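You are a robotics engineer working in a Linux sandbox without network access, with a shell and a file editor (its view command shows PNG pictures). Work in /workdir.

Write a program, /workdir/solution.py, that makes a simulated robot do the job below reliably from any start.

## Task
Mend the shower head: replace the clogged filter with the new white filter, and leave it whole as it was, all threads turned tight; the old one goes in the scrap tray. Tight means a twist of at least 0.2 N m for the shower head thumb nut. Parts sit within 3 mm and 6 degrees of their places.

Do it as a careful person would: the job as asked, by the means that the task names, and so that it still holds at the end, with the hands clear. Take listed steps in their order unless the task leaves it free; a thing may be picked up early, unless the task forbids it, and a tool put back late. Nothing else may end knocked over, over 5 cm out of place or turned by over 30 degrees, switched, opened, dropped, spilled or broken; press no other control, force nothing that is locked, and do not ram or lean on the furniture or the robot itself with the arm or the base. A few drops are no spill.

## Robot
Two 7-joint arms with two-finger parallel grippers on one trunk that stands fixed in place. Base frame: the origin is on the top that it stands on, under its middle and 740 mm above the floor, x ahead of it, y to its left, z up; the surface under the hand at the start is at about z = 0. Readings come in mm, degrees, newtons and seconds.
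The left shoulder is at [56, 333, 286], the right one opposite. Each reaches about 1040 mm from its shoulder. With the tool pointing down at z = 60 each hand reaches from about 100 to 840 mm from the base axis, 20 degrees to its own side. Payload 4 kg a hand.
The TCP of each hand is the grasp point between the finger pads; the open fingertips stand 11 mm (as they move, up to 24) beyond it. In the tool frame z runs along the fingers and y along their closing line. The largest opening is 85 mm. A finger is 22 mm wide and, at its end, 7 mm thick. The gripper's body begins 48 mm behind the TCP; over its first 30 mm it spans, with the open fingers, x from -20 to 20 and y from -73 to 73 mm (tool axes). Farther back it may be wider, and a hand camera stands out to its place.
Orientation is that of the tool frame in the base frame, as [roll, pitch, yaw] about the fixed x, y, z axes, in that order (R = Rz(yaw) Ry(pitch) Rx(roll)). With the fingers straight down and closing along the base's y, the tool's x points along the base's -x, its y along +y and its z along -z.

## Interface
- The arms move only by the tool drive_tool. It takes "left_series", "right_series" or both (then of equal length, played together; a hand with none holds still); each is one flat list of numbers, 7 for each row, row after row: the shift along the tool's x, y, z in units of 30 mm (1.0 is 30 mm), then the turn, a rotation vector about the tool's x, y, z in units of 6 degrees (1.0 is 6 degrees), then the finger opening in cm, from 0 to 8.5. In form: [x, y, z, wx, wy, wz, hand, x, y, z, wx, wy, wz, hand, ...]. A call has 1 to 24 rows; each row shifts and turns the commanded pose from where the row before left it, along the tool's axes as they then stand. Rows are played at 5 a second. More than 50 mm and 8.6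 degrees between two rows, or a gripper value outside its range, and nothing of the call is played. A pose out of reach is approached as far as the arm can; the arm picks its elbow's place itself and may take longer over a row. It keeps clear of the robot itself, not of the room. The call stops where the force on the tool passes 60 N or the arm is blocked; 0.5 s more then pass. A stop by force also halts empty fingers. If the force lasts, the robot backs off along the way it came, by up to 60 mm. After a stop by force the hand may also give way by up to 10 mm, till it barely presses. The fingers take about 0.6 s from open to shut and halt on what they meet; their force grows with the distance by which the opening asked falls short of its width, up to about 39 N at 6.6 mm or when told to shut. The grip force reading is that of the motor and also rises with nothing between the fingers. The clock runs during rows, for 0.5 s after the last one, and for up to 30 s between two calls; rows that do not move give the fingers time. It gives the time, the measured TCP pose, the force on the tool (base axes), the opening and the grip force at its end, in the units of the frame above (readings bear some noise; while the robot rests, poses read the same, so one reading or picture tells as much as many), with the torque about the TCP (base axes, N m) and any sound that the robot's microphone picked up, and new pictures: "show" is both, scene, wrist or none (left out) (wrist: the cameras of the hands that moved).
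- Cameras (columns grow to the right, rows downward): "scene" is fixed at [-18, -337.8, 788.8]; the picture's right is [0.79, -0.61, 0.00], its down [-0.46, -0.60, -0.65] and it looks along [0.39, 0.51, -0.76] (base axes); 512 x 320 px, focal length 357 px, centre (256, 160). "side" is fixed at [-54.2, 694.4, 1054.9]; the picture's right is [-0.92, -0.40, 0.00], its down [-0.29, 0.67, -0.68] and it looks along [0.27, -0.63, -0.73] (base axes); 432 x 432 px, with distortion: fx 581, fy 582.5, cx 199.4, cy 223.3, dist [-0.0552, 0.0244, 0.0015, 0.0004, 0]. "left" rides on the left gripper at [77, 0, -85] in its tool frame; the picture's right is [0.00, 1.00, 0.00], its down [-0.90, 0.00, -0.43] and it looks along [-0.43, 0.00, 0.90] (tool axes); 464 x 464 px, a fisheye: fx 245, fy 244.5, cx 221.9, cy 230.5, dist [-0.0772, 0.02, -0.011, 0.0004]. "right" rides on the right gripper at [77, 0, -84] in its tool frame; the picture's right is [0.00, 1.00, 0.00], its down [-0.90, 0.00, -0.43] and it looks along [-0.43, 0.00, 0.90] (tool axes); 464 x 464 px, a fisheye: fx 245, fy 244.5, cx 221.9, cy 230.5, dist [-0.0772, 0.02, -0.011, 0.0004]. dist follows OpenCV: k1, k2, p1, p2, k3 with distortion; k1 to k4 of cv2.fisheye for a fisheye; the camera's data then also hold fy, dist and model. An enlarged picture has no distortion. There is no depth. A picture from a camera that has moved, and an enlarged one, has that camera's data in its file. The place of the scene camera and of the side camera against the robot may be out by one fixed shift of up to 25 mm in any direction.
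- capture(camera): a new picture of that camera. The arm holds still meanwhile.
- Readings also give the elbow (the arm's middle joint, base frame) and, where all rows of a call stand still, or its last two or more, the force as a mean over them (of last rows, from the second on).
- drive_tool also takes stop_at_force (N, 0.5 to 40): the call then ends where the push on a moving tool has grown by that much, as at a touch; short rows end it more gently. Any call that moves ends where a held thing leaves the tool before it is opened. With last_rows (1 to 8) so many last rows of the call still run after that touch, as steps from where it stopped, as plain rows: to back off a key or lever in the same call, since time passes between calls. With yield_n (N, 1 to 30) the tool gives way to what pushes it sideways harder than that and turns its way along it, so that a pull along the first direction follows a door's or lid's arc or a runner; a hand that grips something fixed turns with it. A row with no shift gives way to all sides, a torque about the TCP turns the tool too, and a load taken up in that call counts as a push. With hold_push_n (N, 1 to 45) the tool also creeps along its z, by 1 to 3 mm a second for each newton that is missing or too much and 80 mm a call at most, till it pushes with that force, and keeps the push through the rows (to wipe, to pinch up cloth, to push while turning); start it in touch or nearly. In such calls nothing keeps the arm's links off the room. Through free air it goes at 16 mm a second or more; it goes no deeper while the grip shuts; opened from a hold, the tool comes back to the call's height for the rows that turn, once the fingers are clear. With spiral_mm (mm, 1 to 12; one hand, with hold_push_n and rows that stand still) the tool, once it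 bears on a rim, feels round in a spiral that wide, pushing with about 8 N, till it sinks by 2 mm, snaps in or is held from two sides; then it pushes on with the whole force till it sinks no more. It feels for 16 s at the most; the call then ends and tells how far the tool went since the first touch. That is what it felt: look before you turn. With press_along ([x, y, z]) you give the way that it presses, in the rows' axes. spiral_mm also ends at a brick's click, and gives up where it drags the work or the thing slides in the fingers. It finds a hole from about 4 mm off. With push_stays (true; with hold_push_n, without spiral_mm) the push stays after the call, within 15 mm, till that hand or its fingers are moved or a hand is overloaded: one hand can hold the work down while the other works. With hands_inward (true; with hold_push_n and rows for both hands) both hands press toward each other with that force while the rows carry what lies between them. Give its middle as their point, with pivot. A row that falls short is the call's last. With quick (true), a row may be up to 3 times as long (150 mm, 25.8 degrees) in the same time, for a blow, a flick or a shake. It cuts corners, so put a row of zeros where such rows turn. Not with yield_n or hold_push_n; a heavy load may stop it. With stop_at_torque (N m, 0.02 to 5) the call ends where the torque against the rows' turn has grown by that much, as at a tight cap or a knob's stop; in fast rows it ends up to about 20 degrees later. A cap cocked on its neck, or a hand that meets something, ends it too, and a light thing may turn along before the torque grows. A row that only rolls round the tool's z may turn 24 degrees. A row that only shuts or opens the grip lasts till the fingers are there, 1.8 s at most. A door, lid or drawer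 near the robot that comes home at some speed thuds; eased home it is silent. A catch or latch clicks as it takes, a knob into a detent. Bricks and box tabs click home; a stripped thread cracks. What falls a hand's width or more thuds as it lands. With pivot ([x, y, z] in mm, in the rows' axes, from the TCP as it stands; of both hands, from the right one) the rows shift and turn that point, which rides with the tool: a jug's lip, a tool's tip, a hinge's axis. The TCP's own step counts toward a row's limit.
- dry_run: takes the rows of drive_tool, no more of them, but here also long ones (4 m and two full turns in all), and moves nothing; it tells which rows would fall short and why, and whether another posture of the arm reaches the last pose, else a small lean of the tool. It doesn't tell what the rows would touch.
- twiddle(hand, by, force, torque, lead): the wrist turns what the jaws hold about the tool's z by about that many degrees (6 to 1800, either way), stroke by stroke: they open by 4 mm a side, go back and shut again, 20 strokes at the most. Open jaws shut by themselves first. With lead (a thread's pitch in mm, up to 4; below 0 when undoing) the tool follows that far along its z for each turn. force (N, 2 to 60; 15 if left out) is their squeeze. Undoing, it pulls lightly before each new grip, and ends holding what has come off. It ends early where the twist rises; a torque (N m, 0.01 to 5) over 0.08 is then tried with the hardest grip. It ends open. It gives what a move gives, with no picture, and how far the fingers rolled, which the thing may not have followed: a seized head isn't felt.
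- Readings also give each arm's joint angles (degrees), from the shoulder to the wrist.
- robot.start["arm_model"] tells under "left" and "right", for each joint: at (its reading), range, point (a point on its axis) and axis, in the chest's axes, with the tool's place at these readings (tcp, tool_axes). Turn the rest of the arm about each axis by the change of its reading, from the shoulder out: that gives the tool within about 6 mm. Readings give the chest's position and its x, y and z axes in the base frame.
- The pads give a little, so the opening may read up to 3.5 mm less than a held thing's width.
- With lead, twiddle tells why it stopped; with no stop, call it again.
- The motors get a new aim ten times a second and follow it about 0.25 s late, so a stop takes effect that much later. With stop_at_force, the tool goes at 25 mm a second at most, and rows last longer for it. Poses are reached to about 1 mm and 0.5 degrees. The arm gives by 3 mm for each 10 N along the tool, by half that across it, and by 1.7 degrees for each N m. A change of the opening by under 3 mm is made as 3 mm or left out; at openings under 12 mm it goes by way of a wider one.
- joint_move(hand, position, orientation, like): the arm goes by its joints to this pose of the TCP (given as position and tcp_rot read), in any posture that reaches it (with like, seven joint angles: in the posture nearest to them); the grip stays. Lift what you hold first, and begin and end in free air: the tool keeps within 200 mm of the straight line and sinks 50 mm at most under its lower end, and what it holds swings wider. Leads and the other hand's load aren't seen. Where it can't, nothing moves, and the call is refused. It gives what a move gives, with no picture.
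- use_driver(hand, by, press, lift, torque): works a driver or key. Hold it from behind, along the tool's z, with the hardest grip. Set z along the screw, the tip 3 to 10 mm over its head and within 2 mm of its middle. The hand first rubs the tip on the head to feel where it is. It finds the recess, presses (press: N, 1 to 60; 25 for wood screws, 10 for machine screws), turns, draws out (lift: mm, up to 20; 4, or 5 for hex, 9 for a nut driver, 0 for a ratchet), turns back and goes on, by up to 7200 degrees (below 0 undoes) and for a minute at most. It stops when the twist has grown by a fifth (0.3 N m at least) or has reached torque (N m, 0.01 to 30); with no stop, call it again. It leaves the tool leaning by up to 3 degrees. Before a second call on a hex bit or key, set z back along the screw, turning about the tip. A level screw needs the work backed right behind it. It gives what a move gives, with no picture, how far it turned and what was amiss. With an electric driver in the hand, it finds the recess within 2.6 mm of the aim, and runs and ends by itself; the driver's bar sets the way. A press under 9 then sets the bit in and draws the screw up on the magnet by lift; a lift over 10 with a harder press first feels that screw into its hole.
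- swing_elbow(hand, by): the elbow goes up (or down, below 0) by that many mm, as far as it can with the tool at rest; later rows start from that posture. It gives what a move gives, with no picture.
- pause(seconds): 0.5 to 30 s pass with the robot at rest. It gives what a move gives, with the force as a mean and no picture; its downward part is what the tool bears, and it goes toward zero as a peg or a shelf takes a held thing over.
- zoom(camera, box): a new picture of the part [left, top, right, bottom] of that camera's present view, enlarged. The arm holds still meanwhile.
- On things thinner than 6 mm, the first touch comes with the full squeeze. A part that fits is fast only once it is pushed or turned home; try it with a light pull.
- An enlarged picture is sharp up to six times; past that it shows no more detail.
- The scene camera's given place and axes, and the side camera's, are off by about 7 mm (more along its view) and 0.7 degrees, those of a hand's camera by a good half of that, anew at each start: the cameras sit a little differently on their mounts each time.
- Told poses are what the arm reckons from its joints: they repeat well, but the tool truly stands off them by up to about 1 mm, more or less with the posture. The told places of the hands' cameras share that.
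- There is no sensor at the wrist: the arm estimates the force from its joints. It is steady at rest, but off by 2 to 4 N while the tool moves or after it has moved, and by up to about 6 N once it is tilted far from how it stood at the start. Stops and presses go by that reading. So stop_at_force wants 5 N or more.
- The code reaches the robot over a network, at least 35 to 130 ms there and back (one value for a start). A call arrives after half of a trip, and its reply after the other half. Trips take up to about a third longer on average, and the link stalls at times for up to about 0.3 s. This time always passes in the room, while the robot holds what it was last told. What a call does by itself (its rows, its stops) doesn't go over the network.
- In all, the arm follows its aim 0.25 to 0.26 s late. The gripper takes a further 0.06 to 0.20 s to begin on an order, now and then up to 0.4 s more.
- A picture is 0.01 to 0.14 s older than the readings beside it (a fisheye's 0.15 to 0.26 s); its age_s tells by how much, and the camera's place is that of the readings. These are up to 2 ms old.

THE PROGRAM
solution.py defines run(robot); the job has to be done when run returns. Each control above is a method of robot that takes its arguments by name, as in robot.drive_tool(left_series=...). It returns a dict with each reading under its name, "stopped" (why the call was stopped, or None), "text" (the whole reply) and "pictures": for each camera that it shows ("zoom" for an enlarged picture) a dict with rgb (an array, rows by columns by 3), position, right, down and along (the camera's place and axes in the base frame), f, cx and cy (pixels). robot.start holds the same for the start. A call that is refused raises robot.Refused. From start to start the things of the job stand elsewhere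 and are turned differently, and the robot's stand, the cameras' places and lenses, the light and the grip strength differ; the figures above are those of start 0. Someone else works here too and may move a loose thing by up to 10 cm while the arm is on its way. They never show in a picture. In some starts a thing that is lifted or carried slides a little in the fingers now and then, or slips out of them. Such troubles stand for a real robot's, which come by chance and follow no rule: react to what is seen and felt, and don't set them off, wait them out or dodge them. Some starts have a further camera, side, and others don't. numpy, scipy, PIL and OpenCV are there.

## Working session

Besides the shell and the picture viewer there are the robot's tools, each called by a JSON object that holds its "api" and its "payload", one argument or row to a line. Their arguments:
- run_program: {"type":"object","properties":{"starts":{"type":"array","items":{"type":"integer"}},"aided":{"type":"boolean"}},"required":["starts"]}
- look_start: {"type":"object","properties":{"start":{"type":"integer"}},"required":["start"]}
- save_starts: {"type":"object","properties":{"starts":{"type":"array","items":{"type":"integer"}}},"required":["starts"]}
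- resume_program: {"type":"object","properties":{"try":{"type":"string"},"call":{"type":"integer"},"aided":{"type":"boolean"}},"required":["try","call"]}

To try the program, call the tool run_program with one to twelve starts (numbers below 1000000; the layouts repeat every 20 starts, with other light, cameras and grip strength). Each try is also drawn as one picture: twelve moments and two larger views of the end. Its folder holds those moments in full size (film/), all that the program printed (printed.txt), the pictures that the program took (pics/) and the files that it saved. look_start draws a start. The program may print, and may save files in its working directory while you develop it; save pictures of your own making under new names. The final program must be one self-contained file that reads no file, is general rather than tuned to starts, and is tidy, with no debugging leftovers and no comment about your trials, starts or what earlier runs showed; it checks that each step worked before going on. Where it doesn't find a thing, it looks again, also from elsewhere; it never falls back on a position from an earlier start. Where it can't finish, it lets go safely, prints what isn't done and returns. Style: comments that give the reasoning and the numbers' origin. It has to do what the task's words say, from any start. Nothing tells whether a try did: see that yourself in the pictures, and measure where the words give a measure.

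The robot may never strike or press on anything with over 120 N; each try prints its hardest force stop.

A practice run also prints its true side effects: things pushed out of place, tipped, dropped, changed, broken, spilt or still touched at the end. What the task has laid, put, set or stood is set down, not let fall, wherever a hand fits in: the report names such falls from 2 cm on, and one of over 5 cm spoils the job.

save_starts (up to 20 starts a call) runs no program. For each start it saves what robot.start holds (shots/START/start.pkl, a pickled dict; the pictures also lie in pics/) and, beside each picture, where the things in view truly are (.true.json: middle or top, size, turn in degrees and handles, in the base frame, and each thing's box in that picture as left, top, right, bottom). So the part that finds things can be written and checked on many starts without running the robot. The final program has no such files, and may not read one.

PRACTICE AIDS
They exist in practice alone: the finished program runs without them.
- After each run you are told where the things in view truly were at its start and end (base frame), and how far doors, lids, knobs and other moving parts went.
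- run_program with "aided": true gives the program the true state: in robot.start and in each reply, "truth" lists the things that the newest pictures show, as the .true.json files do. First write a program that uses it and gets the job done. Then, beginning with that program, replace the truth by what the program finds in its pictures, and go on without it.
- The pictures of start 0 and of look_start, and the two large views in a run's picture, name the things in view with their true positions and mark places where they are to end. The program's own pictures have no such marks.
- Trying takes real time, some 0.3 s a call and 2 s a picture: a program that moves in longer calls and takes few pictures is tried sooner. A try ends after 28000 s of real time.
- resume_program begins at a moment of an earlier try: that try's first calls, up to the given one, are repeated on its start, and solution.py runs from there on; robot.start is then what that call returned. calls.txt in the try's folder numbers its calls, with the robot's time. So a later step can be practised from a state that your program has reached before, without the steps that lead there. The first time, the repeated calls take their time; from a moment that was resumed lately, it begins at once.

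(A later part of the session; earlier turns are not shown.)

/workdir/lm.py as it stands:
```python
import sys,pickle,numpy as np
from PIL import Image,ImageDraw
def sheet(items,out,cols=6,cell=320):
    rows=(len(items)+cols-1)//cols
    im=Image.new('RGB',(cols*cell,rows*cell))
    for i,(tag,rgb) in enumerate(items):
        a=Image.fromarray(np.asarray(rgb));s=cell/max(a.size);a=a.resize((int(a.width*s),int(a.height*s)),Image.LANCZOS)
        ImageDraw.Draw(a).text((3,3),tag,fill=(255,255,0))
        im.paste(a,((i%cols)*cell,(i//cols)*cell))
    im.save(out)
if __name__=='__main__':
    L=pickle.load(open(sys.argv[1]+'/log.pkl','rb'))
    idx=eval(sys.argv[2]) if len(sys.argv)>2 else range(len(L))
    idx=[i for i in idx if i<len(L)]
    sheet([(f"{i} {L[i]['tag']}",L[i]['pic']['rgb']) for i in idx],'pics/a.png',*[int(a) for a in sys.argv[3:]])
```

```bash
cd /workdir && python lm.py runs/006_start7 "range(0,48)" 8 240 && cat runs/006_start7/printed.txt | cut -c1-220 | head -220
```

```text
R t 2.4 cmd [ 450. -340.  350.] err [-0.2 -0.8 -0.2] [-0.1  0.  -0.2] F [-0.6, 0.7, 0.2] M [-0.23, -0.06, -0.1] w 85.3 g 0.0 J [ 11  10  16  87  -3  83 138] 
jm t 8.5 cmd [330.3  99.9 329.5] err [0. 0. 0.] [0. 0. 0.] F [-0.5, 1.5, -2.2] M [-0.15, 0.04, 0.28] w 85.3 g 0.1 J [ 26   7 -16  95   2  78 -42] 
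    []
 t 10.4 cmd [330. 160. 160.] err [-0.2  0.8  0. ] [ 0.1  0.2 -0. ] F [0.2, 0.4, -1.3] M [-0.03, -0.04, 0.33] w 39.6 g 0.0 J [ 21  14 -13 122   5  44 -37] 
nut t 19.1 cmd [330.  160.  127.5] err [-0.5  0.   0.4] [ 0.1  0.1 -0.1] F [-1.3, 1.1, -1.1] M [-0.2, -0.2, 0.29] w 39.6 g 0.0 J [-20  52 -87 123  58  68  54] 
shut t 20.3 cmd [330.  160.  127.5] err [-0.6  0.   0.6] [0.2 0.  0.2] F [-1.5, 1.1, -0.8] M [-0.21, -0.17, 0.12] w 25.6 g 22.4 J [-20  52 -87 124  58  68  54] 
turn t 24.4 cmd [330.  160.  128.3] err [0.  0.8 0.2] [-0.2 -0.3 -0. ] F [-0.9, -0.4, -1.3] M [-0.3, 0.01, 0.34] w 24.8 g 21.8 J [ 86  37  80 127 -46  56 -68] 
    ["left joints allow a turn about the tool's z of: [360.0, -140.0]"]
     spray face [330.0, 160.0, 81.0] [56.0, 55.0, 40.0] -88.0 0 [61.0, 101.0]
     shower head thumb nut [330.0, 159.0, 109.0] [27.0, 27.0, 14.0] 157.0 0 [102.0, 116.0]
     shower head body [330.0, 160.0, 61.0] [56.0, 56.0, 103.0] -88.0 0 [9.0, 112.0]
shut t 29.2 cmd [330.  160.  128.3] err [0.9 0.9 1.1] [-0.1  0.   0. ] F [0.2, 0.8, 2.3] M [-0.16, 0.04, 0.21] w 26.6 g 27.8 J [-20  52 -87 123  58  68  54] 
turn t 32.6 cmd [330.  160.  129.1] err [-0.2  0.4  0.5] [-0.1 -0.1 -0.3] F [-0.8, 0.4, -1.5] M [-0.14, -0.2, 0.14] w 25.2 g 21.4 J [ 87  37  81 126 -46  56 -69] 
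    ["left joints allow a turn about the tool's z of: [360.0, -140.0]"]
shut t 38.1 cmd [330.  160.  129.1] err [0.1 0.8 1.1] [ 0.2 -0.2  0. ] F [1.1, 1.0, -1.5] M [-0.07, -0.09, 0.13] w 26.6 g 27.9 J [-20  52 -87 123  58  68  54] 
turn t 41.7 cmd [330.  160.  129.9] err [-0.3 -0.4  0.3] [-0.1  0.  -0.1] F [-1.6, 0.1, -2.2] M [0.05, -0.04, 0.2] w 24.8 g 21.7 J [ 87  38  81 126 -46  57 -69] 
    ["left joints allow a turn about the tool's z of: [360.0, -140.0]"]
shut t 46.3 cmd [330.  160.  129.9] err [-0.2  0.1  0.4] [-0.   0.   0.1] F [-0.7, 0.1, -1.7] M [-0.03, -0.05, 0.32] w 26.6 g 27.5 J [-20  52 -87 123  58  68  54] 
turn t 50.4 cmd [330.  160.  130.7] err [ 0.   0.8 -0. ] [ 0.  -0.1  0.1] F [0.2, -0.2, -2.1] M [-0.2, -0.09, 0.16] w 25.2 g 20.6 J [ 86  37  81 126 -46  56 -69] 
    ["left joints allow a turn about the tool's z of: [360.0, -140.0]"]
shut t 55.9 cmd [330.  160.  130.7] err [0.4 0.7 1.1] [-0.   0.   0.1] F [-0.8, 0.9, -1.5] M [-0.14, -0.07, 0.25] w 26.6 g 27.0 J [-20  51 -87 123  57  68  55] 
turn t 59.3 cmd [330.  160.  131.5] err [ 0.  -1.   0.4] [-0.2  0.   0. ] F [-0.5, 0.2, -1.1] M [-0.18, -0.02, 0.27] w 25.2 g 21.6 J [ 87  37  81 126 -46  56 -69] 
    ["left joints allow a turn about the tool's z of: [360.0, -140.0]"]
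shut t 64.0 cmd [330.  160.  131.5] err [0.2 0.5 0.5] [0.1 0.1 0.2] F [0.1, -0.4, -0.8] M [-0.06, -0.11, 0.18] w 26.6 g 27.9 J [-20  51 -87 123  57  68  55] 
turn t 68.1 cmd [330.  160.  132.3] err [0.1 0.8 0.2] [ 0.1  0.  -0. ] F [-1.7, -0.6, -1.1] M [-0.09, -0.12, 0.23] w 24.8 g 21.7 J [ 87  37  81 126 -45  57 -69] 
    ["left joints allow a turn about the tool's z of: [360.0, -140.0]"]
     spray face [330.0, 160.0, 81.0] [56.0, 55.0, 40.0] -86.0 0 [61.0, 101.0]
     shower head thumb nut [330.0, 160.0, 113.0] [27.0, 27.0, 14.0] -158.0 1 [106.0, 120.0]
     shower head body [330.0, 160.0, 61.0] [56.0, 56.0, 103.0] -87.0 0 [9.0, 112.0]
shut t 73.8 cmd [330.  160.  132.3] err [0.  0.5 0.7] [-0.1 -0.1  0.1] F [0.3, 1.1, -0.8] M [-0.03, 0.04, 0.29] w 26.6 g 27.4 J [-20  51 -87 123  57  68  55] 
turn t 77.3 cmd [330.  160.  133.1] err [-0.2 -0.4  0.2] [-0.1  0.  -0.1] F [-1.3, 0.0, -1.5] M [-0.11, -0.33, 0.29] w 25.2 g 21.5 J [ 87  37  81 126 -45  57 -70] 
    ["left joints allow a turn about the tool's z of: [360.0, -140.0]"]
shut t 81.9 cmd [330.  160.  133.1] err [ 0.  -0.5  0.4] [ 0.  -0.1  0. ] F [0.8, -0.7, -1.1] M [-0.02, -0.05, 0.26] w 26.6 g 27.6 J [-20  51 -87 123  57  68  55] 
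turn t 85.3 cmd [330.  160.  133.9] err [-0.4 -0.7  0. ] [-0.1 -0.   0. ] F [-0.6, 0.8, -1.6] M [-0.09, -0.05, 0.36] w 25.2 g 21.1 J [ 87  37  81 126 -45  57 -70] 
    ["left joints allow a turn about the tool's z of: [360.0, -140.0]"]
shut t 90.1 cmd [330.  160.  133.9] err [0.1 0.5 1. ] [ 0.2 -0.  -0.2] F [-0.3, 0.0, -1.4] M [0.04, 0.0, 0.35] w 26.6 g 28.5 J [-20  50 -87 123  56  68  55] 
turn t 93.5 cmd [330.  160.  134.7] err [-0.5 -0.2  0.3] [-0.3 -0.1 -0. ] F [-0.7, 0.9, -1.6] M [-0.08, 0.08, 0.27] w 24.8 g 21.4 J [ 88  37  82 126 -45  57 -70] 
    ["left joints allow a turn about the tool's z of: [360.0, -140.0]"]
     spray face [330.0, 160.0, 81.0] [56.0, 55.0, 40.0] -85.0 1 [61.0, 102.0]
     shower head thumb nut [330.0, 159.0, 115.0] [27.0, 27.0, 14.0] 157.0 1 [108.0, 122.0]
     shower head body [330.0, 160.0, 61.0] [56.0, 56.0, 103.0] -87.0 1 [9.0, 113.0]
shut t 98.3 cmd [330.  160.  134.7] err [0.4 0.1 0.3] [ 0.  -0.1  0.1] F [-1.0, 0.6, -1.2] M [-0.18, -0.13, 0.33] w 26.6 g 27.3 J [-20  50 -87 123  56  68  56] 
turn t 101.8 cmd [330.  160.  135.5] err [-0.4 -0.7  0.6] [-0.3 -0.   0. ] F [-0.8, -0.2, -2.0] M [0.12, -0.09, 0.18] w 24.8 g 20.8 J [ 88  36  82 126 -45  57 -70] 
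    ["left joints allow a turn about the tool's z of: [360.0, -140.0]"]
     spray face [330.0, 159.0, 81.0] [56.0, 55.0, 40.0] -86.0 1 [61.0, 102.0]
     shower head thumb nut [329.0, 159.0, 117.0] [27.0, 27.0, 14.0] 22.0 0 [110.0, 124.0]
     shower head body [330.0, 160.0, 61.0] [56.0, 56.0, 103.0] -88.0 1 [9.0, 113.0]
shut t 106.7 cmd [330.  160.  135.5] err [-0.1  0.3  0.7] [ 0.1 -0.  -0.3] F [0.2, 0.2, -2.0] M [-0.02, -0.08, 0.21] w 26.6 g 27.5 J [-21  50 -87 123  56  68  56] 
turn t 110.0 cmd [330.  160.  136.3] err [ 0.  -0.7  0.3] [-0.4 -0.2 -0.2] F [0.2, 0.1, -1.2] M [0.13, 0.19, 0.43] w 25.2 g 22.0 J [ 88  36  82 126 -45  57 -70] 
    ["left joints allow a turn about the tool's z of: [360.0, -140.0]"]
     spray face [330.0, 159.0, 81.0] [56.0, 55.0, 40.0] -86.0 1 [61.0, 102.0]
     shower head thumb nut [330.0, 159.0, 116.0] [27.0, 27.0, 14.0] -114.0 0 [109.0, 123.0]
     shower head body [330.0, 160.0, 61.0] [56.0, 56.0, 103.0] -88.0 1 [9.0, 112.0]
shut t 114.8 cmd [330.  160.  136.3] err [-0.2  0.   0.1] [ 0.3 -0.1  0. ] F [0.0, 0.9, -1.0] M [-0.05, -0.07, 0.2] w 26.6 g 27.7 J [-21  50 -87 123  56  67  56] 
turn t 118.2 cmd [330.  160.  136.3] err [ 0.1 -0.3  0.6] [-0.2  0.  -0.3] F [0.1, 0.1, -1.2] M [0.01, 0.04, 0.2] w 26.3 g 26.6 J [ 88  36  82 126 -44  57 -70] 
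    ["left joints allow a turn about the tool's z of: [360.0, -140.0]"]
     spray face [330.0, 160.0, 81.0] [56.0, 55.0, 40.0] -86.0 0 [61.0, 101.0]
     shower head thumb nut [330.0, 161.0, 116.0] [27.0, 27.0, 14.0] 124.0 0 [109.0, 123.0]
     shower head body [330.0, 160.0, 61.0] [56.0, 56.0, 103.0] -88.0 0 [9.0, 112.0]
     white filter [415.0, -55.0, 15.0] [40.0, 38.0, 12.0] -5.0 0 [9.0, 21.0]
     swirl wheel [330.0, 160.0, 90.0] [40.0, 40.0, 11.0] -86.0 0 [84.0, 95.0]
     spray face [330.0, 160.0, 81.0] [56.0, 55.0, 40.0] -86.0 0 [61.0, 101.0]
     shower head thumb nut [329.0, 161.0, 124.0] [27.0, 27.0, 14.0] 124.0 0 [117.0, 131.0]
     shower head body [330.0, 160.0, 61.0] [56.0, 56.0, 103.0] -88.0 0 [9.0, 112.0]
(np.float64(26.30000000000001), 14, 27)
     shower head thumb nut [470.0, 381.0, 21.0] [27.0, 27.0, 14.0] 34.0 1 [14.0, 28.0]
down nut t 128.7 cmd [470.  380.   34.8] err [ 0.3 -0.3  1.9] [ 0.1  0.1 -0.2] F [-0.7, -0.5, 2.3] M [0.01, 0.0, 0.31] w 26.3 g 26.7 J [  5  38  18 113 -21  32  27] 
open t 129.7 cmd [470.  380.   34.8] err [ 0.1 -0.2  0.7] [ 0.1  0.1 -0.2] F [-1.1, -0.4, -0.5] M [-0.06, -0.03, 0.31] w 41.8 g 0.0 J [  5  38  18 113 -21  31  27] 
     shower head thumb nut [471.0, 380.0, 16.0] [27.0, 27.0, 14.0] 34.0 0 [9.0, 23.0]
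     white filter [415.0, -55.0, 15.0] [40.0, 38.0, 12.0] -5.0 0 [9.0, 21.0]
     swirl wheel [330.0, 160.0, 90.0] [40.0, 40.0, 11.0] -86.0 0 [84.0, 95.0]
     spray face [330.0, 160.0, 81.0] [56.0, 55.0, 40.0] -86.0 0 [61.0, 101.0]
     shower head thumb nut [471.0, 380.0, 16.0] [27.0, 27.0, 14.0] 34.0 0 [9.0, 23.0]
     shower head body [330.0, 160.0, 61.0] [56.0, 56.0, 103.0] -88.0 0 [9.0, 112.0]
at spray face t 138.9 cmd [330.  160.  103.1] err [0.2 0.4 0.2] [ 0.1  0.1 -0.2] F [-0.8, -0.7, -1.4] M [0.08, -0.06, 0.33] w 75.6 g 0.1 J [ 45  21  16 127 -10  33 -21] 
grip t 140.7 cmd [330.  160.  103.1] err [0.1 0.5 0.2] [ 0.2  0.1 -0.2] F [-0.7, -0.7, -1.2] M [0.07, -0.04, 0.35] w 55.4 g 41.3 J [ 45  21  16 127 -10  33 -21] 
lift t 142.7 cmd [330.  160.  162.1] err [-0.4  0.5  1.2] [ 0.1  0.1 -0.2] F [0.0, 0.4, -2.8] M [-0.02, -0.13, 0.14] w 55.4 g 41.7 J [ 47  13  18 122  -6  45 -26] 
     white filter [415.0, -55.0, 15.0] [40.0, 38.0, 12.0] -5.0 0 [9.0, 21.0]
     flow limiter [330.0, 160.0, 79.0] [30.0, 29.0, 11.0] -87.0 0 [73.0, 84.0]
     swirl wheel [330.0, 160.0, 90.0] [40.0, 40.0, 11.0] -86.0 0 [84.0, 95.0]
     spray face [330.0, 161.0, 141.0] [56.0, 55.0, 40.0] -86.0 0 [121.0, 161.0]
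     shower head thumb nut [471.0, 380.0, 16.0] [27.0, 27.0, 14.0] 34.0 0 [9.0, 23.0]
     clogged filter [330.0, 160.0, 67.0] [40.0, 38.0, 12.0] -88.0 0 [61.0, 73.0]
     shower head body [330.0, 160.0, 61.0] [56.0, 56.0, 103.0] -88.0 0 [9.0, 112.0]
     spray face [390.0, 290.0, 36.0] [56.0, 55.0, 40.0] -86.0 0 [15.0, 56.0]
down spray face t 148.2 cmd [390.  290.   50.6] err [ 0.2 -0.3  0.8] [ 0.2  0.1 -0.2] F [0.0, 1.1, -0.8] M [-0.24, -0.03, 0.24] w 55.4 g 42.0 J [ 19  30  16 128 -19  24  12] 
open t 149.2 cmd [390.  290.   50.6] err [ 0.1 -0.3  0.7] [ 0.2  0.1 -0.2] F [-0.2, 1.4, -1.3] M [-0.26, -0.02, 0.25] w 69.5 g 0.0 J [ 19  30  16 128 -19  24  12] 
     spray face [390.0, 290.0, 29.0] [56.0, 55.0, 40.0] -85.0 0 [9.0, 49.0]
     white filter [415.0, -55.0, 15.0] [40.0, 38.0, 12.0] -5.0 0 [9.0, 21.0]
     flow limiter [330.0, 160.0, 79.0] [30.0, 29.0, 11.0] -87.0 0 [73.0, 84.0]
     swirl wheel [330.0, 160.0, 90.0] [40.0, 40.0, 11.0] -86.0 0 [84.0, 95.0]
     spray face [390.0, 290.0, 29.0] [56.0, 55.0, 40.0] -85.0 0 [9.0, 49.0]
     shower head thumb nut [471.0, 380.0, 16.0] [27.0, 27.0, 14.0] 34.0 0 [9.0, 23.0]
     clogged filter [330.0, 160.0, 67.0] [40.0, 38.0, 12.0] -88.0 0 [61.0, 73.0]
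     shower head body [330.0, 160.0, 61.0] [56.0, 56.0, 103.0] -88.0 0 [9.0, 112.0]
at swirl wheel t 157.1 cmd [330.  160.  108.6] err [0.  0.2 0.3] [ 0.2  0.1 -0.2] F [0.0, 0.7, -1.3] M [-0.08, 0.02, 0.19] w 59.8 g 0.1 J [ 45  20  17 127 -10  34 -22] 
grip t 158.4 cmd [330.  160.  108.6] err [-0.1  0.2  0.5] [ 0.1  0.1 -0.2] F [0.0, 0.7, -1.2] M [-0.07, 0.02, 0.2] w 40.0 g 37.0 J [ 45  20  17 127 -10  34 -22] 
lift t 160.0 cmd [330.  160.  144.6] err [-0.1  0.2  0.5] [ 0.1  0.1 -0.2] F [-1.2, 1.3, -2.7] M [-0.13, -0.04, 0.12] w 40.0 g 37.2 J [ 47  16  18 124  -7  42 -24] 
     white filter [415.0, -55.0, 15.0] [40.0, 38.0, 12.0] -5.0 0 [9.0, 21.0]
     flow limiter [330.0, 160.0, 79.0] [30.0, 29.0, 11.0] -87.0 0 [73.0, 84.0]
     swirl wheel [330.0, 160.0, 126.0] [40.0, 40.0, 11.0] -86.0 0 [120.0, 131.0]
     spray face [390.0, 290.0, 29.0] [56.0, 55.0, 40.0] -85.0 0 [9.0, 49.0]
     shower head thumb nut [471.0, 380.0, 16.0] [27.0, 27.0, 14.0] 34.0 0 [9.0, 23.0]
     clogged filter [330.0, 160.0, 67.0] [40.0, 38.0, 12.0] -88.0 0 [61.0, 73.0]
     shower head body [330.0, 160.0, 61.0] [56.0, 56.0, 103.0] -88.0 0 [9.0, 112.0]
     swirl wheel [470.0, 291.0, 21.0] [40.0, 40.0, 11.0] -86.0 0 [15.0, 26.0]
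down swirl wheel t 165.6 cmd [470.  290.   33.1] err [0.  0.  0.9] [ 0.2  0.1 -0.2] F [0.0, 0.4, 0.1] M [0.09, -0.05, 0.29] w 40.0 g 36.9 J [ 16  38  15 113 -18  30  12] 
open t 166.7 cmd [470.  290.   33.1] err [-0.2 -0.3  0.8] [ 0.2  0.1 -0.2] F [0.0, 0.3, -0.2] M [0.07, -0.05, 0.29] w 53.6 g 0.0 J [ 16  38  15 113 -18  30  12] 
     swirl wheel [470.0, 290.0, 15.0] [40.0, 40.0, 11.0] -86.0 0 [9.0, 20.0]
     white filter [415.0, -55.0, 15.0] [40.0, 38.0, 12.0] -5.0 0 [9.0, 21.0]
     flow limiter [330.0, 160.0, 79.0] [30.0, 29.0, 11.0] -87.0 0 [73.0, 84.0]
     spray face [390.0, 290.0, 29.0] [56.0, 55.0, 40.0] -85.0 0 [9.0, 49.0]
     shower head thumb nut [471.0, 380.0, 16.0] [27.0, 27.0, 14.0] 34.0 0 [9.0, 23.0]
     clogged filter [330.0, 160.0, 67.0] [40.0, 38.0, 12.0] -88.0 0 [61.0, 73.0]
     shower head body [330.0, 160.0, 61.0] [56.0, 56.0, 103.0] -88.0 0 [9.0, 112.0]
at flow limiter t 176.7 cmd [330.4 159.5  97.9] err [-0.4  0.2  0.5] [ 0.2  0.1 -0.2] F [-0.4, 0.4, -1.2] M [-0.13, -0.06, 0.25] w 49.0 g 0.1 J [ 44  22  15 127 -10  32 -21] 
grip t 177.9 cmd [330.4 159.5  97.9] err [-0.4  0.2  0.7] [ 0.2  0.1 -0.2] F [-0.5, 0.6, -1.2] M [-0.17, -0.07, 0.25] w 29.9 g 38.7 J [ 44  22  15 127 -10  32 -21] 
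lift t 179.8 cmd [330.4 159.5 144.9] err [-0.4  0.1  0.7] [ 0.1  0.1 -0.2] F [-0.2, 0.1, -1.3] M [0.02, -0.09, 0.24] w 29.9 g 37.5 J [ 46  16  17 124  -6  42 -25] 
     white filter [415.0, -55.0, 15.0] [40.0, 38.0, 12.0] -5.0 0 [9.0, 21.0]
     flow limiter [330.0, 160.0, 126.0] [30.0, 29.0, 11.0] -87.0 0 [120.0, 132.0]
     spray face [390.0, 290.0, 29.0] [56.0, 55.0, 40.0] -85.0 0 [9.0, 49.0]
     shower head thumb nut [471.0, 380.0, 16.0] [27.0, 27.0, 14.0] 34.0 0 [9.0, 23.0]
     clogged filter [330.0, 160.0, 67.0] [40.0, 38.0, 12.0] -87.0 0 [61.0, 73.0]
     shower head body [330.0, 160.0, 61.0] [56.0, 56.0, 103.0] -88.0 0 [9.0, 112.0]
     flow limiter [390.0, 380.0, 22.0] [30.0, 29.0, 11.0] -87.0 0 [16.0, 27.0]
down flow limiter t 185.7 cmd [390.  380.   34.3] err [0.2 0.  0.1] [ 0.2 -0.  -0.2] F [-1.2, -0.3, -1.9] M [0.05, -0.13, 0.41] w 29.9 g 37.5 J [  2  33  15 128 -22  21  31] 
open t 186.9 cmd [390.  380.   34.3] err [ 0.1 -0.1  0.2] [ 0.2  0.1 -0.2] F [-1.2, -0.3, -1.8] M [0.05, -0.12, 0.4] w 42.8 g 0.1 J [  2  33  15 128 -22  21  31] 
     flow limiter [391.0, 380.0, 15.0] [30.0, 29.0, 11.0] -87.0 0 [9.0, 20.0]
     white filter [415.0, -55.0, 15.0] [40.0, 38.0, 12.0] -5.0 0 [9.0, 21.0]
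     spray face [390.0, 290.0, 29.0] [56.0, 55.0, 40.0] -85.0 0 [9.0, 49.0]
     shower head thumb nut [471.0, 380.0, 16.0] [27.0, 27.0, 14.0] 34.0 0 [9.0, 23.0]
     clogged filter [330.0, 160.0, 67.0] [40.0, 38.0, 12.0] -87.0 0 [61.0, 73.0]
     shower head body [330.0, 160.0, 61.0] [56.0, 56.0, 103.0] -88.0 0 [9.0, 112.0]
at clogged filter t 197.3 cmd [330.  159.3  85.7] err [-0.4 -0.1  0.5] [ 0.1  0.1 -0.2] F [-1.1, -0.2, -0.9] M [0.17, -0.18, 0.25] w 57.6 g 0.0 J [ 42  24  12 128 -10  29 -22] 
grip t 198.5 cmd [330.  159.3  85.7] err [-0.4  0.   0.5] [ 0.1  0.1 -0.2] F [-1.2, -0.2, -0.9] M [0.15, -0.19, 0.25] w 40.0 g 42.0 J [ 42  24  12 128 -10  29 -22] 
lift t 200.6 cmd [330.  159.3 144.7] err [-0.1  0.4  0.8] [ 0.1  0.1 -0.2] F [-0.9, 0.1, -2.6] M [0.04, -0.14, 0.23] w 40.0 g 42.0 J [ 44  15  15 124  -6  42 -26] 
     white filter [415.0, -55.0, 15.0] [40.0, 38.0, 12.0] -5.0 0 [9.0, 21.0]
     spray face [390.0, 290.0, 29.0] [56.0, 55.0, 40.0] -85.0 0 [9.0, 49.0]
     shower head thumb nut [471.0, 380.0, 16.0] [27.0, 27.0, 14.0] 34.0 0 [9.0, 23.0]
     clogged filter [330.0, 160.0, 126.0] [40.0, 38.0, 12.0] -87.0 1 [120.0, 133.0]
     shower head body [330.0, 160.0, 120.0] [56.0, 56.0, 103.0] -88.0 1 [68.0, 172.0]
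     clogged filter [311.0, -122.0, 71.0] [40.0, 38.0, 12.0] -87.0 0 [65.0, 77.0]
down clogged filter t 206.8 cmd [ 310.7 -122.2   87.9] err [0. 0. 0.] [0. 0. 0.] F [-1.4, 0.7, -2.6] M [-0.03, -0.14, 0.35] w 40.0 g 41.5 J [ 67  42  10  89  -9  50 -54] stopped in row 3 (left hand): the force on the too
open t 207.8 cmd [ 310.7 -122.2   87.9] err [0. 0. 0.] [0. 0. 0.] F [-1.5, 1.0, -1.3] M [-0.03, -0.13, 0.33] w 52.9 g 0.0 J [ 67  42  10  89  -9  50 -54] 
     clogged filter [311.0, -122.0, 71.0] [40.0, 38.0, 12.0] -87.0 0 [65.0, 77.0]
     white filter [415.0, -55.0, 15.0] [40.0, 38.0, 12.0] -5.0 0 [9.0, 21.0]
     flow limiter [391.0, 380.0, 15.0] [30.0, 29.0, 11.0] -87.0 0 [9.0, 20.0]
     swirl wheel [470.0, 290.0, 15.0] [40.0, 40.0, 11.0] -86.0 0 [9.0, 20.0]
     spray face [390.0, 290.0, 29.0] [56.0, 55.0, 40.0] -85.0 0 [9.0, 49.0]
     shower head thumb nut [471.0, 380.0, 16.0] [27.0, 27.0, 14.0] 34.0 0 [9.0, 23.0]
     clogged filter [311.0, -122.0, 71.0] [40.0, 38.0, 12.0] -87.0 0 [65.0, 77.0]
     shower head body [311.0, -121.0, 65.0] [56.0, 56.0, 103.0] -87.0 0 [13.0, 116.0]
at white filter t 219.2 cmd [415.  -55.   33.9] err [-0.4  0.2  0.2] [ 0.1 -0.  -0.2] F [-0.7, 0.3, -1.1] M [0.13, 0.0, 0.21] w 57.6 g 0.1 J [ 54  47  11  90 -12  44 -38] 
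grip t 221.8 cmd [415.  -55.   33.9] err [ 0.7 -0.6  0.4] [-0.1  0.  -0.1] F [-2.7, 0.1, 1.7] M [0.07, 0.08, 0.13] w 38.9 g 42.0 J [ 54  47  11  90 -12  44 -38] 
lift t 223.2 cmd [415.  -55.   63.9] err [ 0.2  0.2 -0.9] [-0.1  0.  -0.1] F [-0.8, 0.5, -1.2] M [-0.21, -0.13, 0.3] w 38.9 g 42.2 J [ 54  44  12  89 -11  48 -38] 
     white filter [415.0, -55.0, 44.0] [40.0, 38.0, 12.0] -4.0 0 [38.0, 50.0]
     flow limiter [391.0, 380.0, 15.0] [30.0, 29.0, 11.0] -87.0 0 [9.0, 20.0]
     swirl wheel [470.0, 290.0, 15.0] [40.0, 40.0, 11.0] -86.0 0 [9.0, 20.0]
     spray face [390.0, 290.0, 29.0] [56.0, 55.0, 40.0] -85.0 0 [9.0, 49.0]
     shower head thumb nut [471.0, 380.0, 16.0] [27.0, 27.0, 14.0] 34.0 0 [9.0, 23.0]
     clogged filter [311.0, -122.0, 71.0] [40.0, 38.0, 12.0] -87.0 0 [65.0, 77.0]
     shower head body [311.0, -121.0, 65.0] [56.0, 56.0, 103.0] -87.0 0 [13.0, 116.0]
     white filter [321.0, 160.0, 161.0] [40.0, 38.0, 12.0] -4.0 0 [155.0, 167.0]
     flow limiter [391.0, 380.0, 15.0] [30.0, 29.0, 11.0] -87.0 0 [9.0, 20.0]
     swirl wheel [470.0, 290.0, 15.0] [40.0, 40.0, 11.0] -86.0 0 [9.0, 20.0]
     spray face [390.0, 290.0, 29.0] [56.0, 55.0, 40.0] -85.0 0 [9.0, 49.0]
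     shower head thumb nut [471.0, 380.0, 16.0] [27.0, 27.0, 14.0] 34.0 0 [9.0, 23.0]
     clogged filter [311.0, -122.0, 71.0] [40.0, 38.0, 12.0] -87.0 0 [65.0, 77.0]
     shower head body [311.0, -121.0, 65.0] [56.0, 56.0, 103.0] -87.0 0 [13.0, 116.0]
above t 232.8 cmd [ 310.6 -120.8  141.8] err [ 0.2  0.2 -0.5] [-0.1  0.  -0.1] F [-1.0, 0.7, -1.7] M [-0.16, -0.13, 0.15] w 38.9 g 40.9 J [ 68  37  12  87  -8  57 -54] 
enter t 235.1 cmd [ 310.6 -120.8  128.9] err [ 0.2  0.  -0.8] [-0.1  0.  -0.1] F [-0.8, 0.3, -0.5] M [0.03, -0.02, 0.25] w 38.9 g 41.7 J [ 68  38  12  88  -9  55 -54] 
seat t 236.4 cmd [ 311.2 -121.8  123.8] err [0. 0. 0.] [0. 0. 0.] F [-0.9, 0.0, -3.3] M [0.02, -0.11, 0.24] w 38.9 g 40.8 J [ 68  38  11  88  -9  55 -54] stopped in row 4 (left hand): the force on the tool changed by as 
open t 237.5 cmd [ 311.2 -121.8  123.8] err [-0.3  0.8  0.1] [-0.1 -0.   0. ] F [-1.1, 0.3, -1.4] M [-0.03, -0.05, 0.18] w 52.6 g 0.0 J [ 68  38  11  88  -9  55 -54] 
Traceback (most recent call last):
  File "solution.py", line 161, in run
    thread(A,H,floor,g,name,name)
    ~~~~~~^^^^^^^^^^^^^^^^^^^^^^^
  File "solution.py", line 115, in thread
    rep=snap(A,np.array([H[0],H[1],floor+g[1]]),45,'seated '+tag);truth(rep)
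  File "solution.py", line 63, in snap
    rep=A.r.zoom(camera=A.side,box=[int(u-half),int(v-half),int(u-half)+int(2*half),int(v-half)+int(2*half)])
Refused: -39 is not a number from 0 to 464
```

View /workdir/pics/a.png

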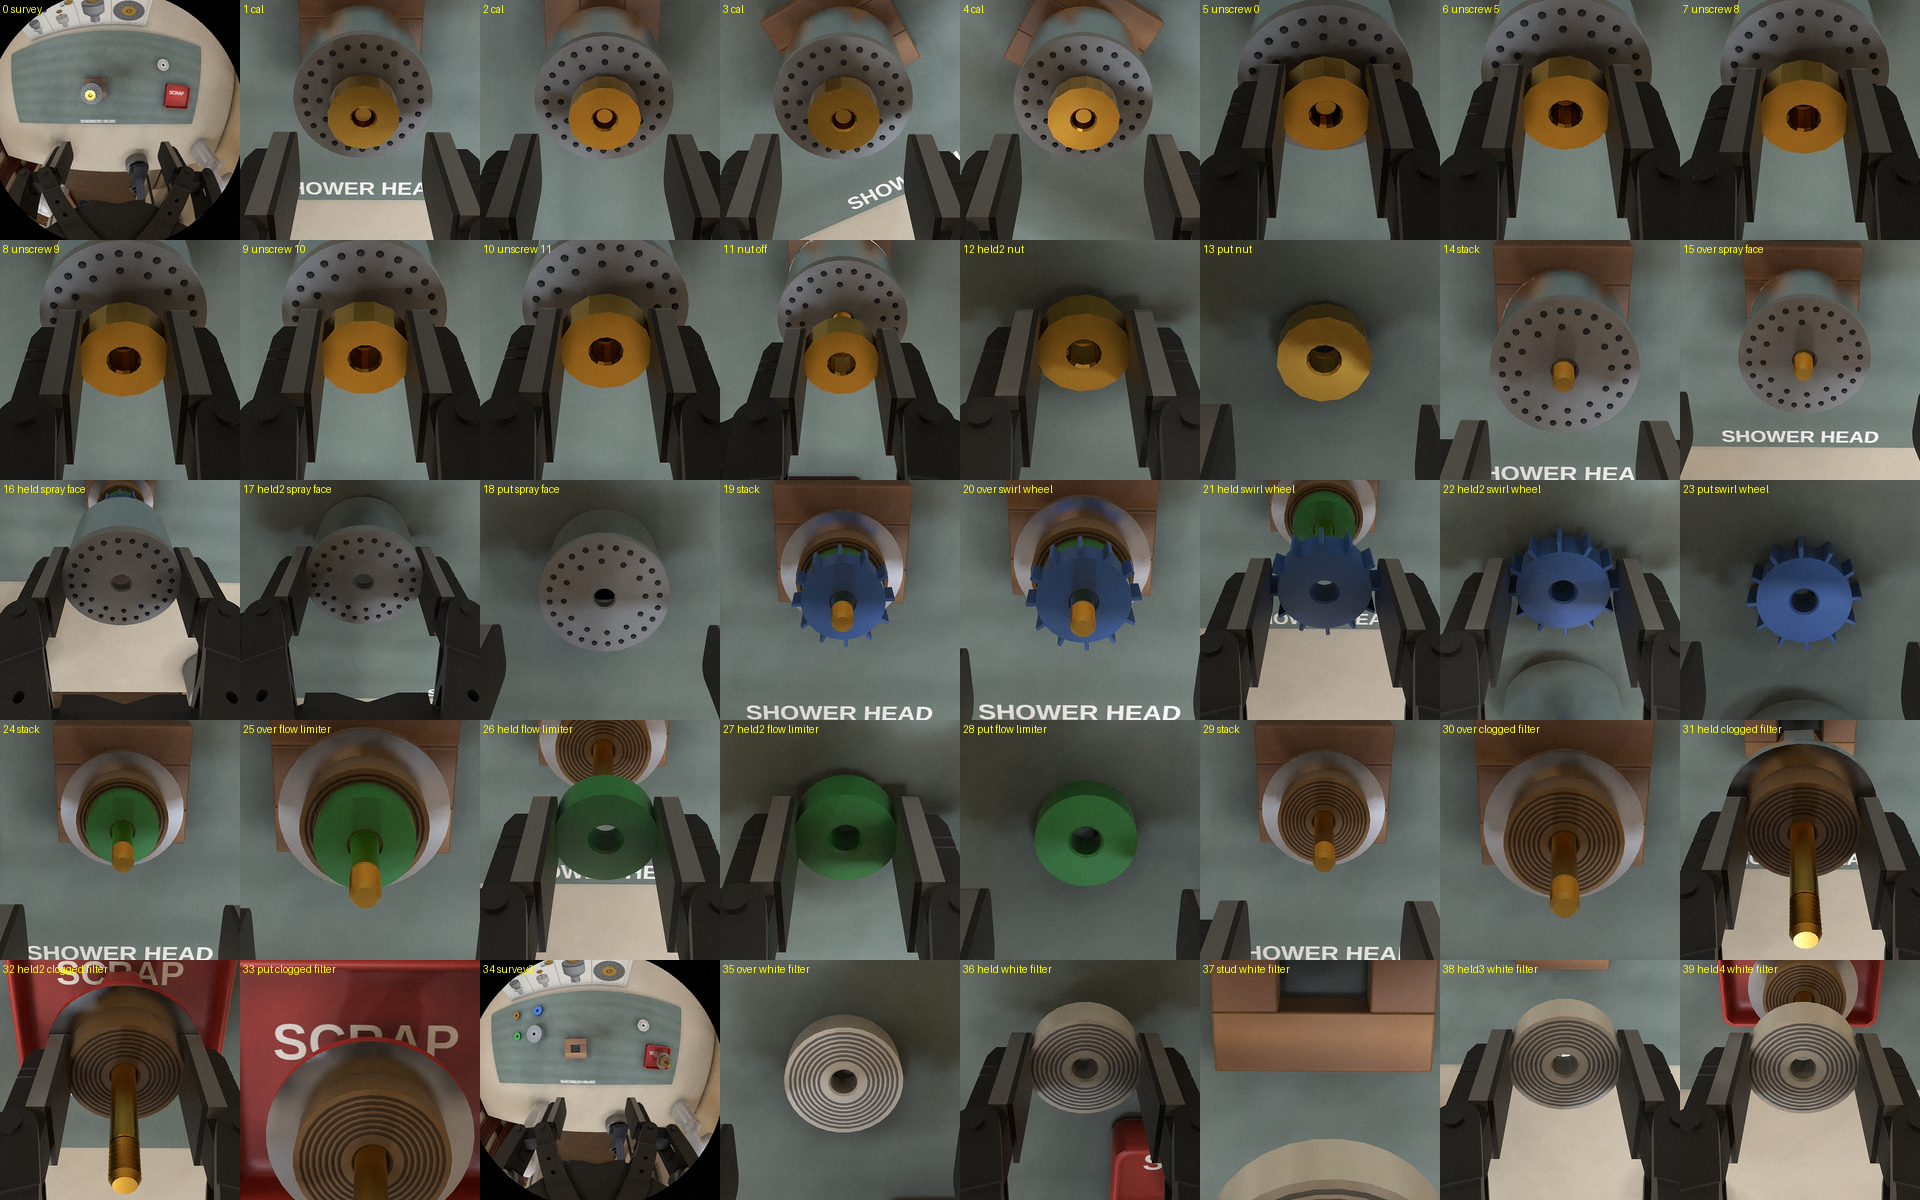

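```bash
cd /workdir && cat runs/008_start7/printed.txt | cut -c1-200; echo; cat runs/007_start7/printed.txt | cut -c1-200; python lm.py runs/008_start7 "range(0,48)" 6 300
```

```text
start t 197.3 cmd [329.6 159.2  86.2] err [0. 0. 0.] [0. 0. 0.] F [-1.1, -0.2, -0.9] M [0.17, -0.18, 0.25] w 57.6 g 0.1 J [ 42  24  12 128 -10  29 -22] 
helix t 200.8 cmd [329.6 159.2  92.2] err [ 0.4 -0.1 -0.1] [0.1 0.  0.4] F [-0.5, 0.2, -1.9] M [-0.01, 0.08, 0.1] w 40.0 g 37.0 J [ 21  24 -14 127  11  30  46] 
     white filter [415.0, -55.0, 15.0] [40.0, 38.0, 12.0] -5.0 0 [9.0, 21.0]
     clogged filter [330.0, 159.0, 73.0] [40.0, 38.0, 12.0] -178.0 1 [67.0, 80.0]
     shower head body [330.0, 159.0, 61.0] [56.0, 56.0, 103.0] -93.0 1 [9.0, 113.0]
helix t 204.0 cmd [329.6 159.2 110.2] err [ 0.6 -0.5 -0.1] [ 0.1 -0.2  0.2] F [0.0, 0.6, -3.3] M [-0.09, 0.13, 0.28] w 40.0 g 36.9 J [ 86  46  85 128 -55  62 -59] 
     white filter [415.0, -55.0, 15.0] [40.0, 38.0, 12.0] -5.0 0 [9.0, 21.0]
     clogged filter [330.0, 159.0, 91.0] [40.0, 38.0, 12.0] 2.0 1 [85.0, 97.0]
     shower head body [330.0, 160.0, 61.0] [56.0, 56.0, 103.0] -87.0 0 [9.0, 112.0]
open mid t 205.9 cmd [329.6 159.2 110.2] err [ 0.5 -0.3 -0.1] [-0.  -0.1  0.3] F [-0.1, 0.4, -1.5] M [-0.05, 0.13, 0.27] w 54.7 g 0.0 J [ 86  46  85 128 -55  62 -59] 
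     white filter [415.0, -55.0, 15.0] [40.0, 38.0, 12.0] -5.0 0 [9.0, 21.0]
     clogged filter [330.0, 159.0, 91.0] [40.0, 38.0, 12.0] 2.0 1 [85.0, 97.0]
     shower head body [330.0, 160.0, 61.0] [56.0, 56.0, 103.0] -87.0 0 [9.0, 112.0]
open mid later t 207.8 cmd [329.6 159.2 110.2] err [ 0.5 -0.3 -0.1] [-0.  -0.1  0.3] F [-0.2, 0.4, -1.5] M [-0.04, 0.12, 0.27] w 54.7 g 0.2 J [ 86  46  85 128 -55  62 -59] 
     white filter [415.0, -55.0, 15.0] [40.0, 38.0, 12.0] -5.0 0 [9.0, 21.0]
     clogged filter [330.0, 159.0, 91.0] [40.0, 38.0, 12.0] 2.0 1 [85.0, 97.0]
     shower head body [330.0, 160.0, 61.0] [56.0, 56.0, 103.0] -87.0 0 [9.0, 112.0]
regrip t 209.3 cmd [329.6 159.2 110.2] err [ 0.4 -0.3 -0.1] [-0.  -0.1  0.3] F [-0.2, 0.4, -1.4] M [-0.05, 0.12, 0.28] w 40.0 g 37.0 J [ 86  46  85 128 -55  62 -59] 
push t 211.2 cmd [329.6 159.2 107.2] err [0.5 0.1 1.7] [-0.1 -0.2  0.3] F [-0.5, -0.3, 4.4] M [-0.01, 0.09, 0.34] w 40.0 g 37.0 J [ 86  46  85 128 -55  62 -59] 
[-0.52, -0.27, 4.29]
push t 213.1 cmd [329.6 159.2 104.2] err [1.3 0.3 2.3] [-0.1 -0.3  0.3] F [-1.0, -0.1, 5.6] M [-0.01, 0.05, 0.41] w 40.0 g 37.6 J [ 86  46  85 128 -56  61 -59] 
[-1.02, -0.15, 5.59]
push t 214.9 cmd [329.6 159.2 101.2] err [1.1 0.1 2.9] [-0.2 -0.2  0.2] F [0.4, 0.0, 5.5] M [0.0, 0.05, 0.36] w 40.0 g 37.8 J [ 86  47  84 128 -56  61 -58] 
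[0.41, -0.02, 5.52]
push t 216.8 cmd [329.6 159.2  98.2] err [0.9 0.3 2.2] [-0.1 -0.2  0.3] F [0.4, -0.5, 5.2] M [0.02, 0.03, 0.39] w 40.0 g 37.2 J [ 85  47  84 129 -57  60 -58] 
[0.22, -0.59, 5.58]
pushed t 216.8 cmd [329.6 159.2  98.2] err [0.9 0.3 2.2] [-0.1 -0.2  0.3] F [0.4, -0.5, 5.2] M [0.02, 0.03, 0.39] w 40.0 g 37.2 J [ 85  47  84 129 -57  60 -58] 
     white filter [415.0, -55.0, 15.0] [40.0, 38.0, 12.0] -5.0 0 [9.0, 21.0]
     clogged filter [330.0, 160.0, 81.0] [40.0, 38.0, 12.0] 2.0 0 [75.0, 87.0]
     shower head body [330.0, 160.0, 61.0] [56.0, 56.0, 103.0] -87.0 0 [9.0, 112.0]
Traceback (most recent call last):
  File "solution.py", line 90, in run
    A.play(A.roll(-180,20,per=18));see('helix',100)
    ~~~~~~^^^^^^^^^^^^^^^^^^^^^^^^
  File "solution.py", line 33, in play
    rep=s.r.drive_tool(**{s.side+'_series':[float(x) for r in rows[i:i+24] for x in r]},**kw)
Refused: row 1 steps farther than a row can; nothing moved

start t 197.3 cmd [329.6 159.2  86.2] err [0. 0. 0.] [0. 0. 0.] F [-1.1, -0.2, -0.9] M [0.17, -0.18, 0.25] w 57.6 g 0.1 J [ 42  24  12 128 -10  29 -22] 
grip t 198.5 cmd [329.6 159.2  86.2] err [0.  0.1 0. ] [0. 0. 0.] F [-1.2, -0.1, -0.9] M [0.15, -0.19, 0.25] w 40.0 g 36.9 J [ 42  24  12 128 -10  29 -22] 
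     clogged filter [330.0, 159.0, 67.0] [40.0, 38.0, 12.0] -87.0 1 [61.0, 74.0]
     shower head body [330.0, 159.0, 61.0] [56.0, 56.0, 103.0] -88.0 1 [9.0, 113.0]
lift6 t 200.9 cmd [329.6 159.2  92.2] err [-0.3  0.3 -1.2] [0. 0. 0.] F [-0.8, -0.4, -2.9] M [0.06, -0.13, 0.15] w 40.0 g 37.0 J [ 42  23  13 128 -10  30 -22] 
     clogged filter [330.0, 160.0, 72.0] [40.0, 38.0, 12.0] -87.0 1 [66.0, 79.0]
     shower head body [330.0, 160.0, 66.0] [56.0, 56.0, 103.0] -88.0 1 [14.0, 118.0]
twisted t 207.2 cmd [329.6 159.2  86.2] err [0.4 0.3 0.1] [-0.1 -0.2  0.2] F [-0.8, 0.9, -0.7] M [-0.05, -0.14, -0.01] w 40.0 g 37.4 J [ 41  24  11 128  -9  29 -22] 
     clogged filter [330.0, 159.0, 67.0] [40.0, 38.0, 12.0] -88.0 1 [61.0, 74.0]
     shower head body [330.0, 160.0, 61.0] [56.0, 56.0, 103.0] -87.0 0 [9.0, 112.0]
lift6 after twist t 209.6 cmd [329.6 159.2  92.2] err [ 0.   0.5 -0.7] [-0.2 -0.2  0.3] F [-0.2, 0.3, -3.4] M [0.09, -0.01, -0.01] w 40.0 g 36.3 J [ 41  23  12 128  -9  30 -22] 
     clogged filter [330.0, 160.0, 73.0] [40.0, 38.0, 12.0] -88.0 1 [66.0, 79.0]
     shower head body [330.0, 160.0, 66.0] [56.0, 56.0, 103.0] -87.0 0 [14.0, 118.0]
twist up t 212.4 cmd [329.6 159.2  92.2] err [ 0.   0.4 -0.2] [-0.2 -0.   0.3] F [-0.8, 0.9, -1.2] M [-0.01, -0.07, 0.27] w 40.0 g 37.0 J [ 42  23  12 128  -9  30 -22] 
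     clogged filter [330.0, 160.0, 73.0] [40.0, 38.0, 12.0] -88.0 1 [67.0, 80.0]
     shower head body [330.0, 160.0, 61.0] [56.0, 56.0, 103.0] -93.0 0 [9.0, 112.0]
helix t 216.2 cmd [329.6 159.2  92.2] err [ 0.9  0.2 -0.1] [-0.1 -0.2 -0.1] F [-1.1, -0.1, -0.3] M [-0.11, -0.25, 0.24] w 40.0 g 37.5 J [ 62  26  39 128 -29  34 -91] 
     clogged filter [330.0, 160.0, 73.0] [40.0, 38.0, 12.0] 3.0 1 [67.0, 79.0]
     shower head body [330.0, 160.0, 61.0] [56.0, 56.0, 103.0] -87.0 0 [9.0, 112.0]
helix t 218.6 cmd [329.6 159.2  98.2] err [-0.1  0.3  0.1] [-0.   0.   0.4] F [-1.3, 0.6, -2.7] M [-0.19, -0.16, 0.24] w 40.0 g 37.1 J [ 43  22  14 127  -9  32 -22] 
     clogged filter [330.0, 159.0, 79.0] [40.0, 38.0, 12.0] -88.0 1 [73.0, 86.0]
     shower head body [330.0, 160.0, 61.0] [56.0, 56.0, 103.0] -93.0 0 [9.0, 112.0]
down t 220.8 cmd [329.6 159.2  86.2] err [0.5 0.  0. ] [-0.   0.   0.3] F [-2.0, 0.6, 1.0] M [-0.15, -0.13, 0.34] w 40.0 g 37.1 J [ 42  24  13 128 -10  29 -21] 
     clogged filter [331.0, 159.0, 67.0] [40.0, 38.0, 12.0] -88.0 1 [61.0, 74.0]
     shower head body [330.0, 160.0, 61.0] [56.0, 56.0, 103.0] -93.0 1 [9.0, 112.0]
side t 222.6 cmd [332.6 159.2  86.2] err [-1.4  0.3  0.3] [ 0.  -0.3  0.3] F [-4.0, -0.3, 1.2] M [-0.2, -0.04, 0.33] w 40.0 g 36.4 J [ 42  24  13 128 -10  30 -21] 
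     clogged filter [331.0, 160.0, 68.0] [40.0, 38.0, 12.0] -88.0 1 [61.0, 74.0]
     shower head body [331.0, 160.0, 61.0] [56.0, 56.0, 103.0] -92.0 1 [9.0, 113.0]
side lift t 225.4 cmd [332.6 159.2  94.2] err [ 0.2 -0.1 -0.6] [-0.   0.   0.3] F [-2.0, 0.7, -3.0] M [-0.15, -0.18, 0.01] w 40.0 g 36.7 J [ 42  23  13 127 -10  31 -22] 
     clogged filter [333.0, 159.0, 75.0] [40.0, 38.0, 12.0] -88.0 1 [68.0, 81.0]
     shower head body [333.0, 159.0, 67.0] [56.0, 56.0, 103.0] -90.0 3 [14.0, 120.0]
open t 226.8 cmd [332.6 159.2  94.2] err [ 0.5 -0.1  0.6] [-0.   0.   0.3] F [-1.5, 1.0, -1.1] M [-0.24, -0.16, 0.05] w 54.7 g 0.1 J [ 42  23  13 127 -10  31 -22] 
     clogged filter [330.0, 160.0, 68.0] [40.0, 38.0, 12.0] -88.0 3 [61.0, 75.0]
     shower head body [330.0, 160.0, 61.0] [56.0, 56.0, 103.0] -90.0 0 [9.0, 112.0]
```

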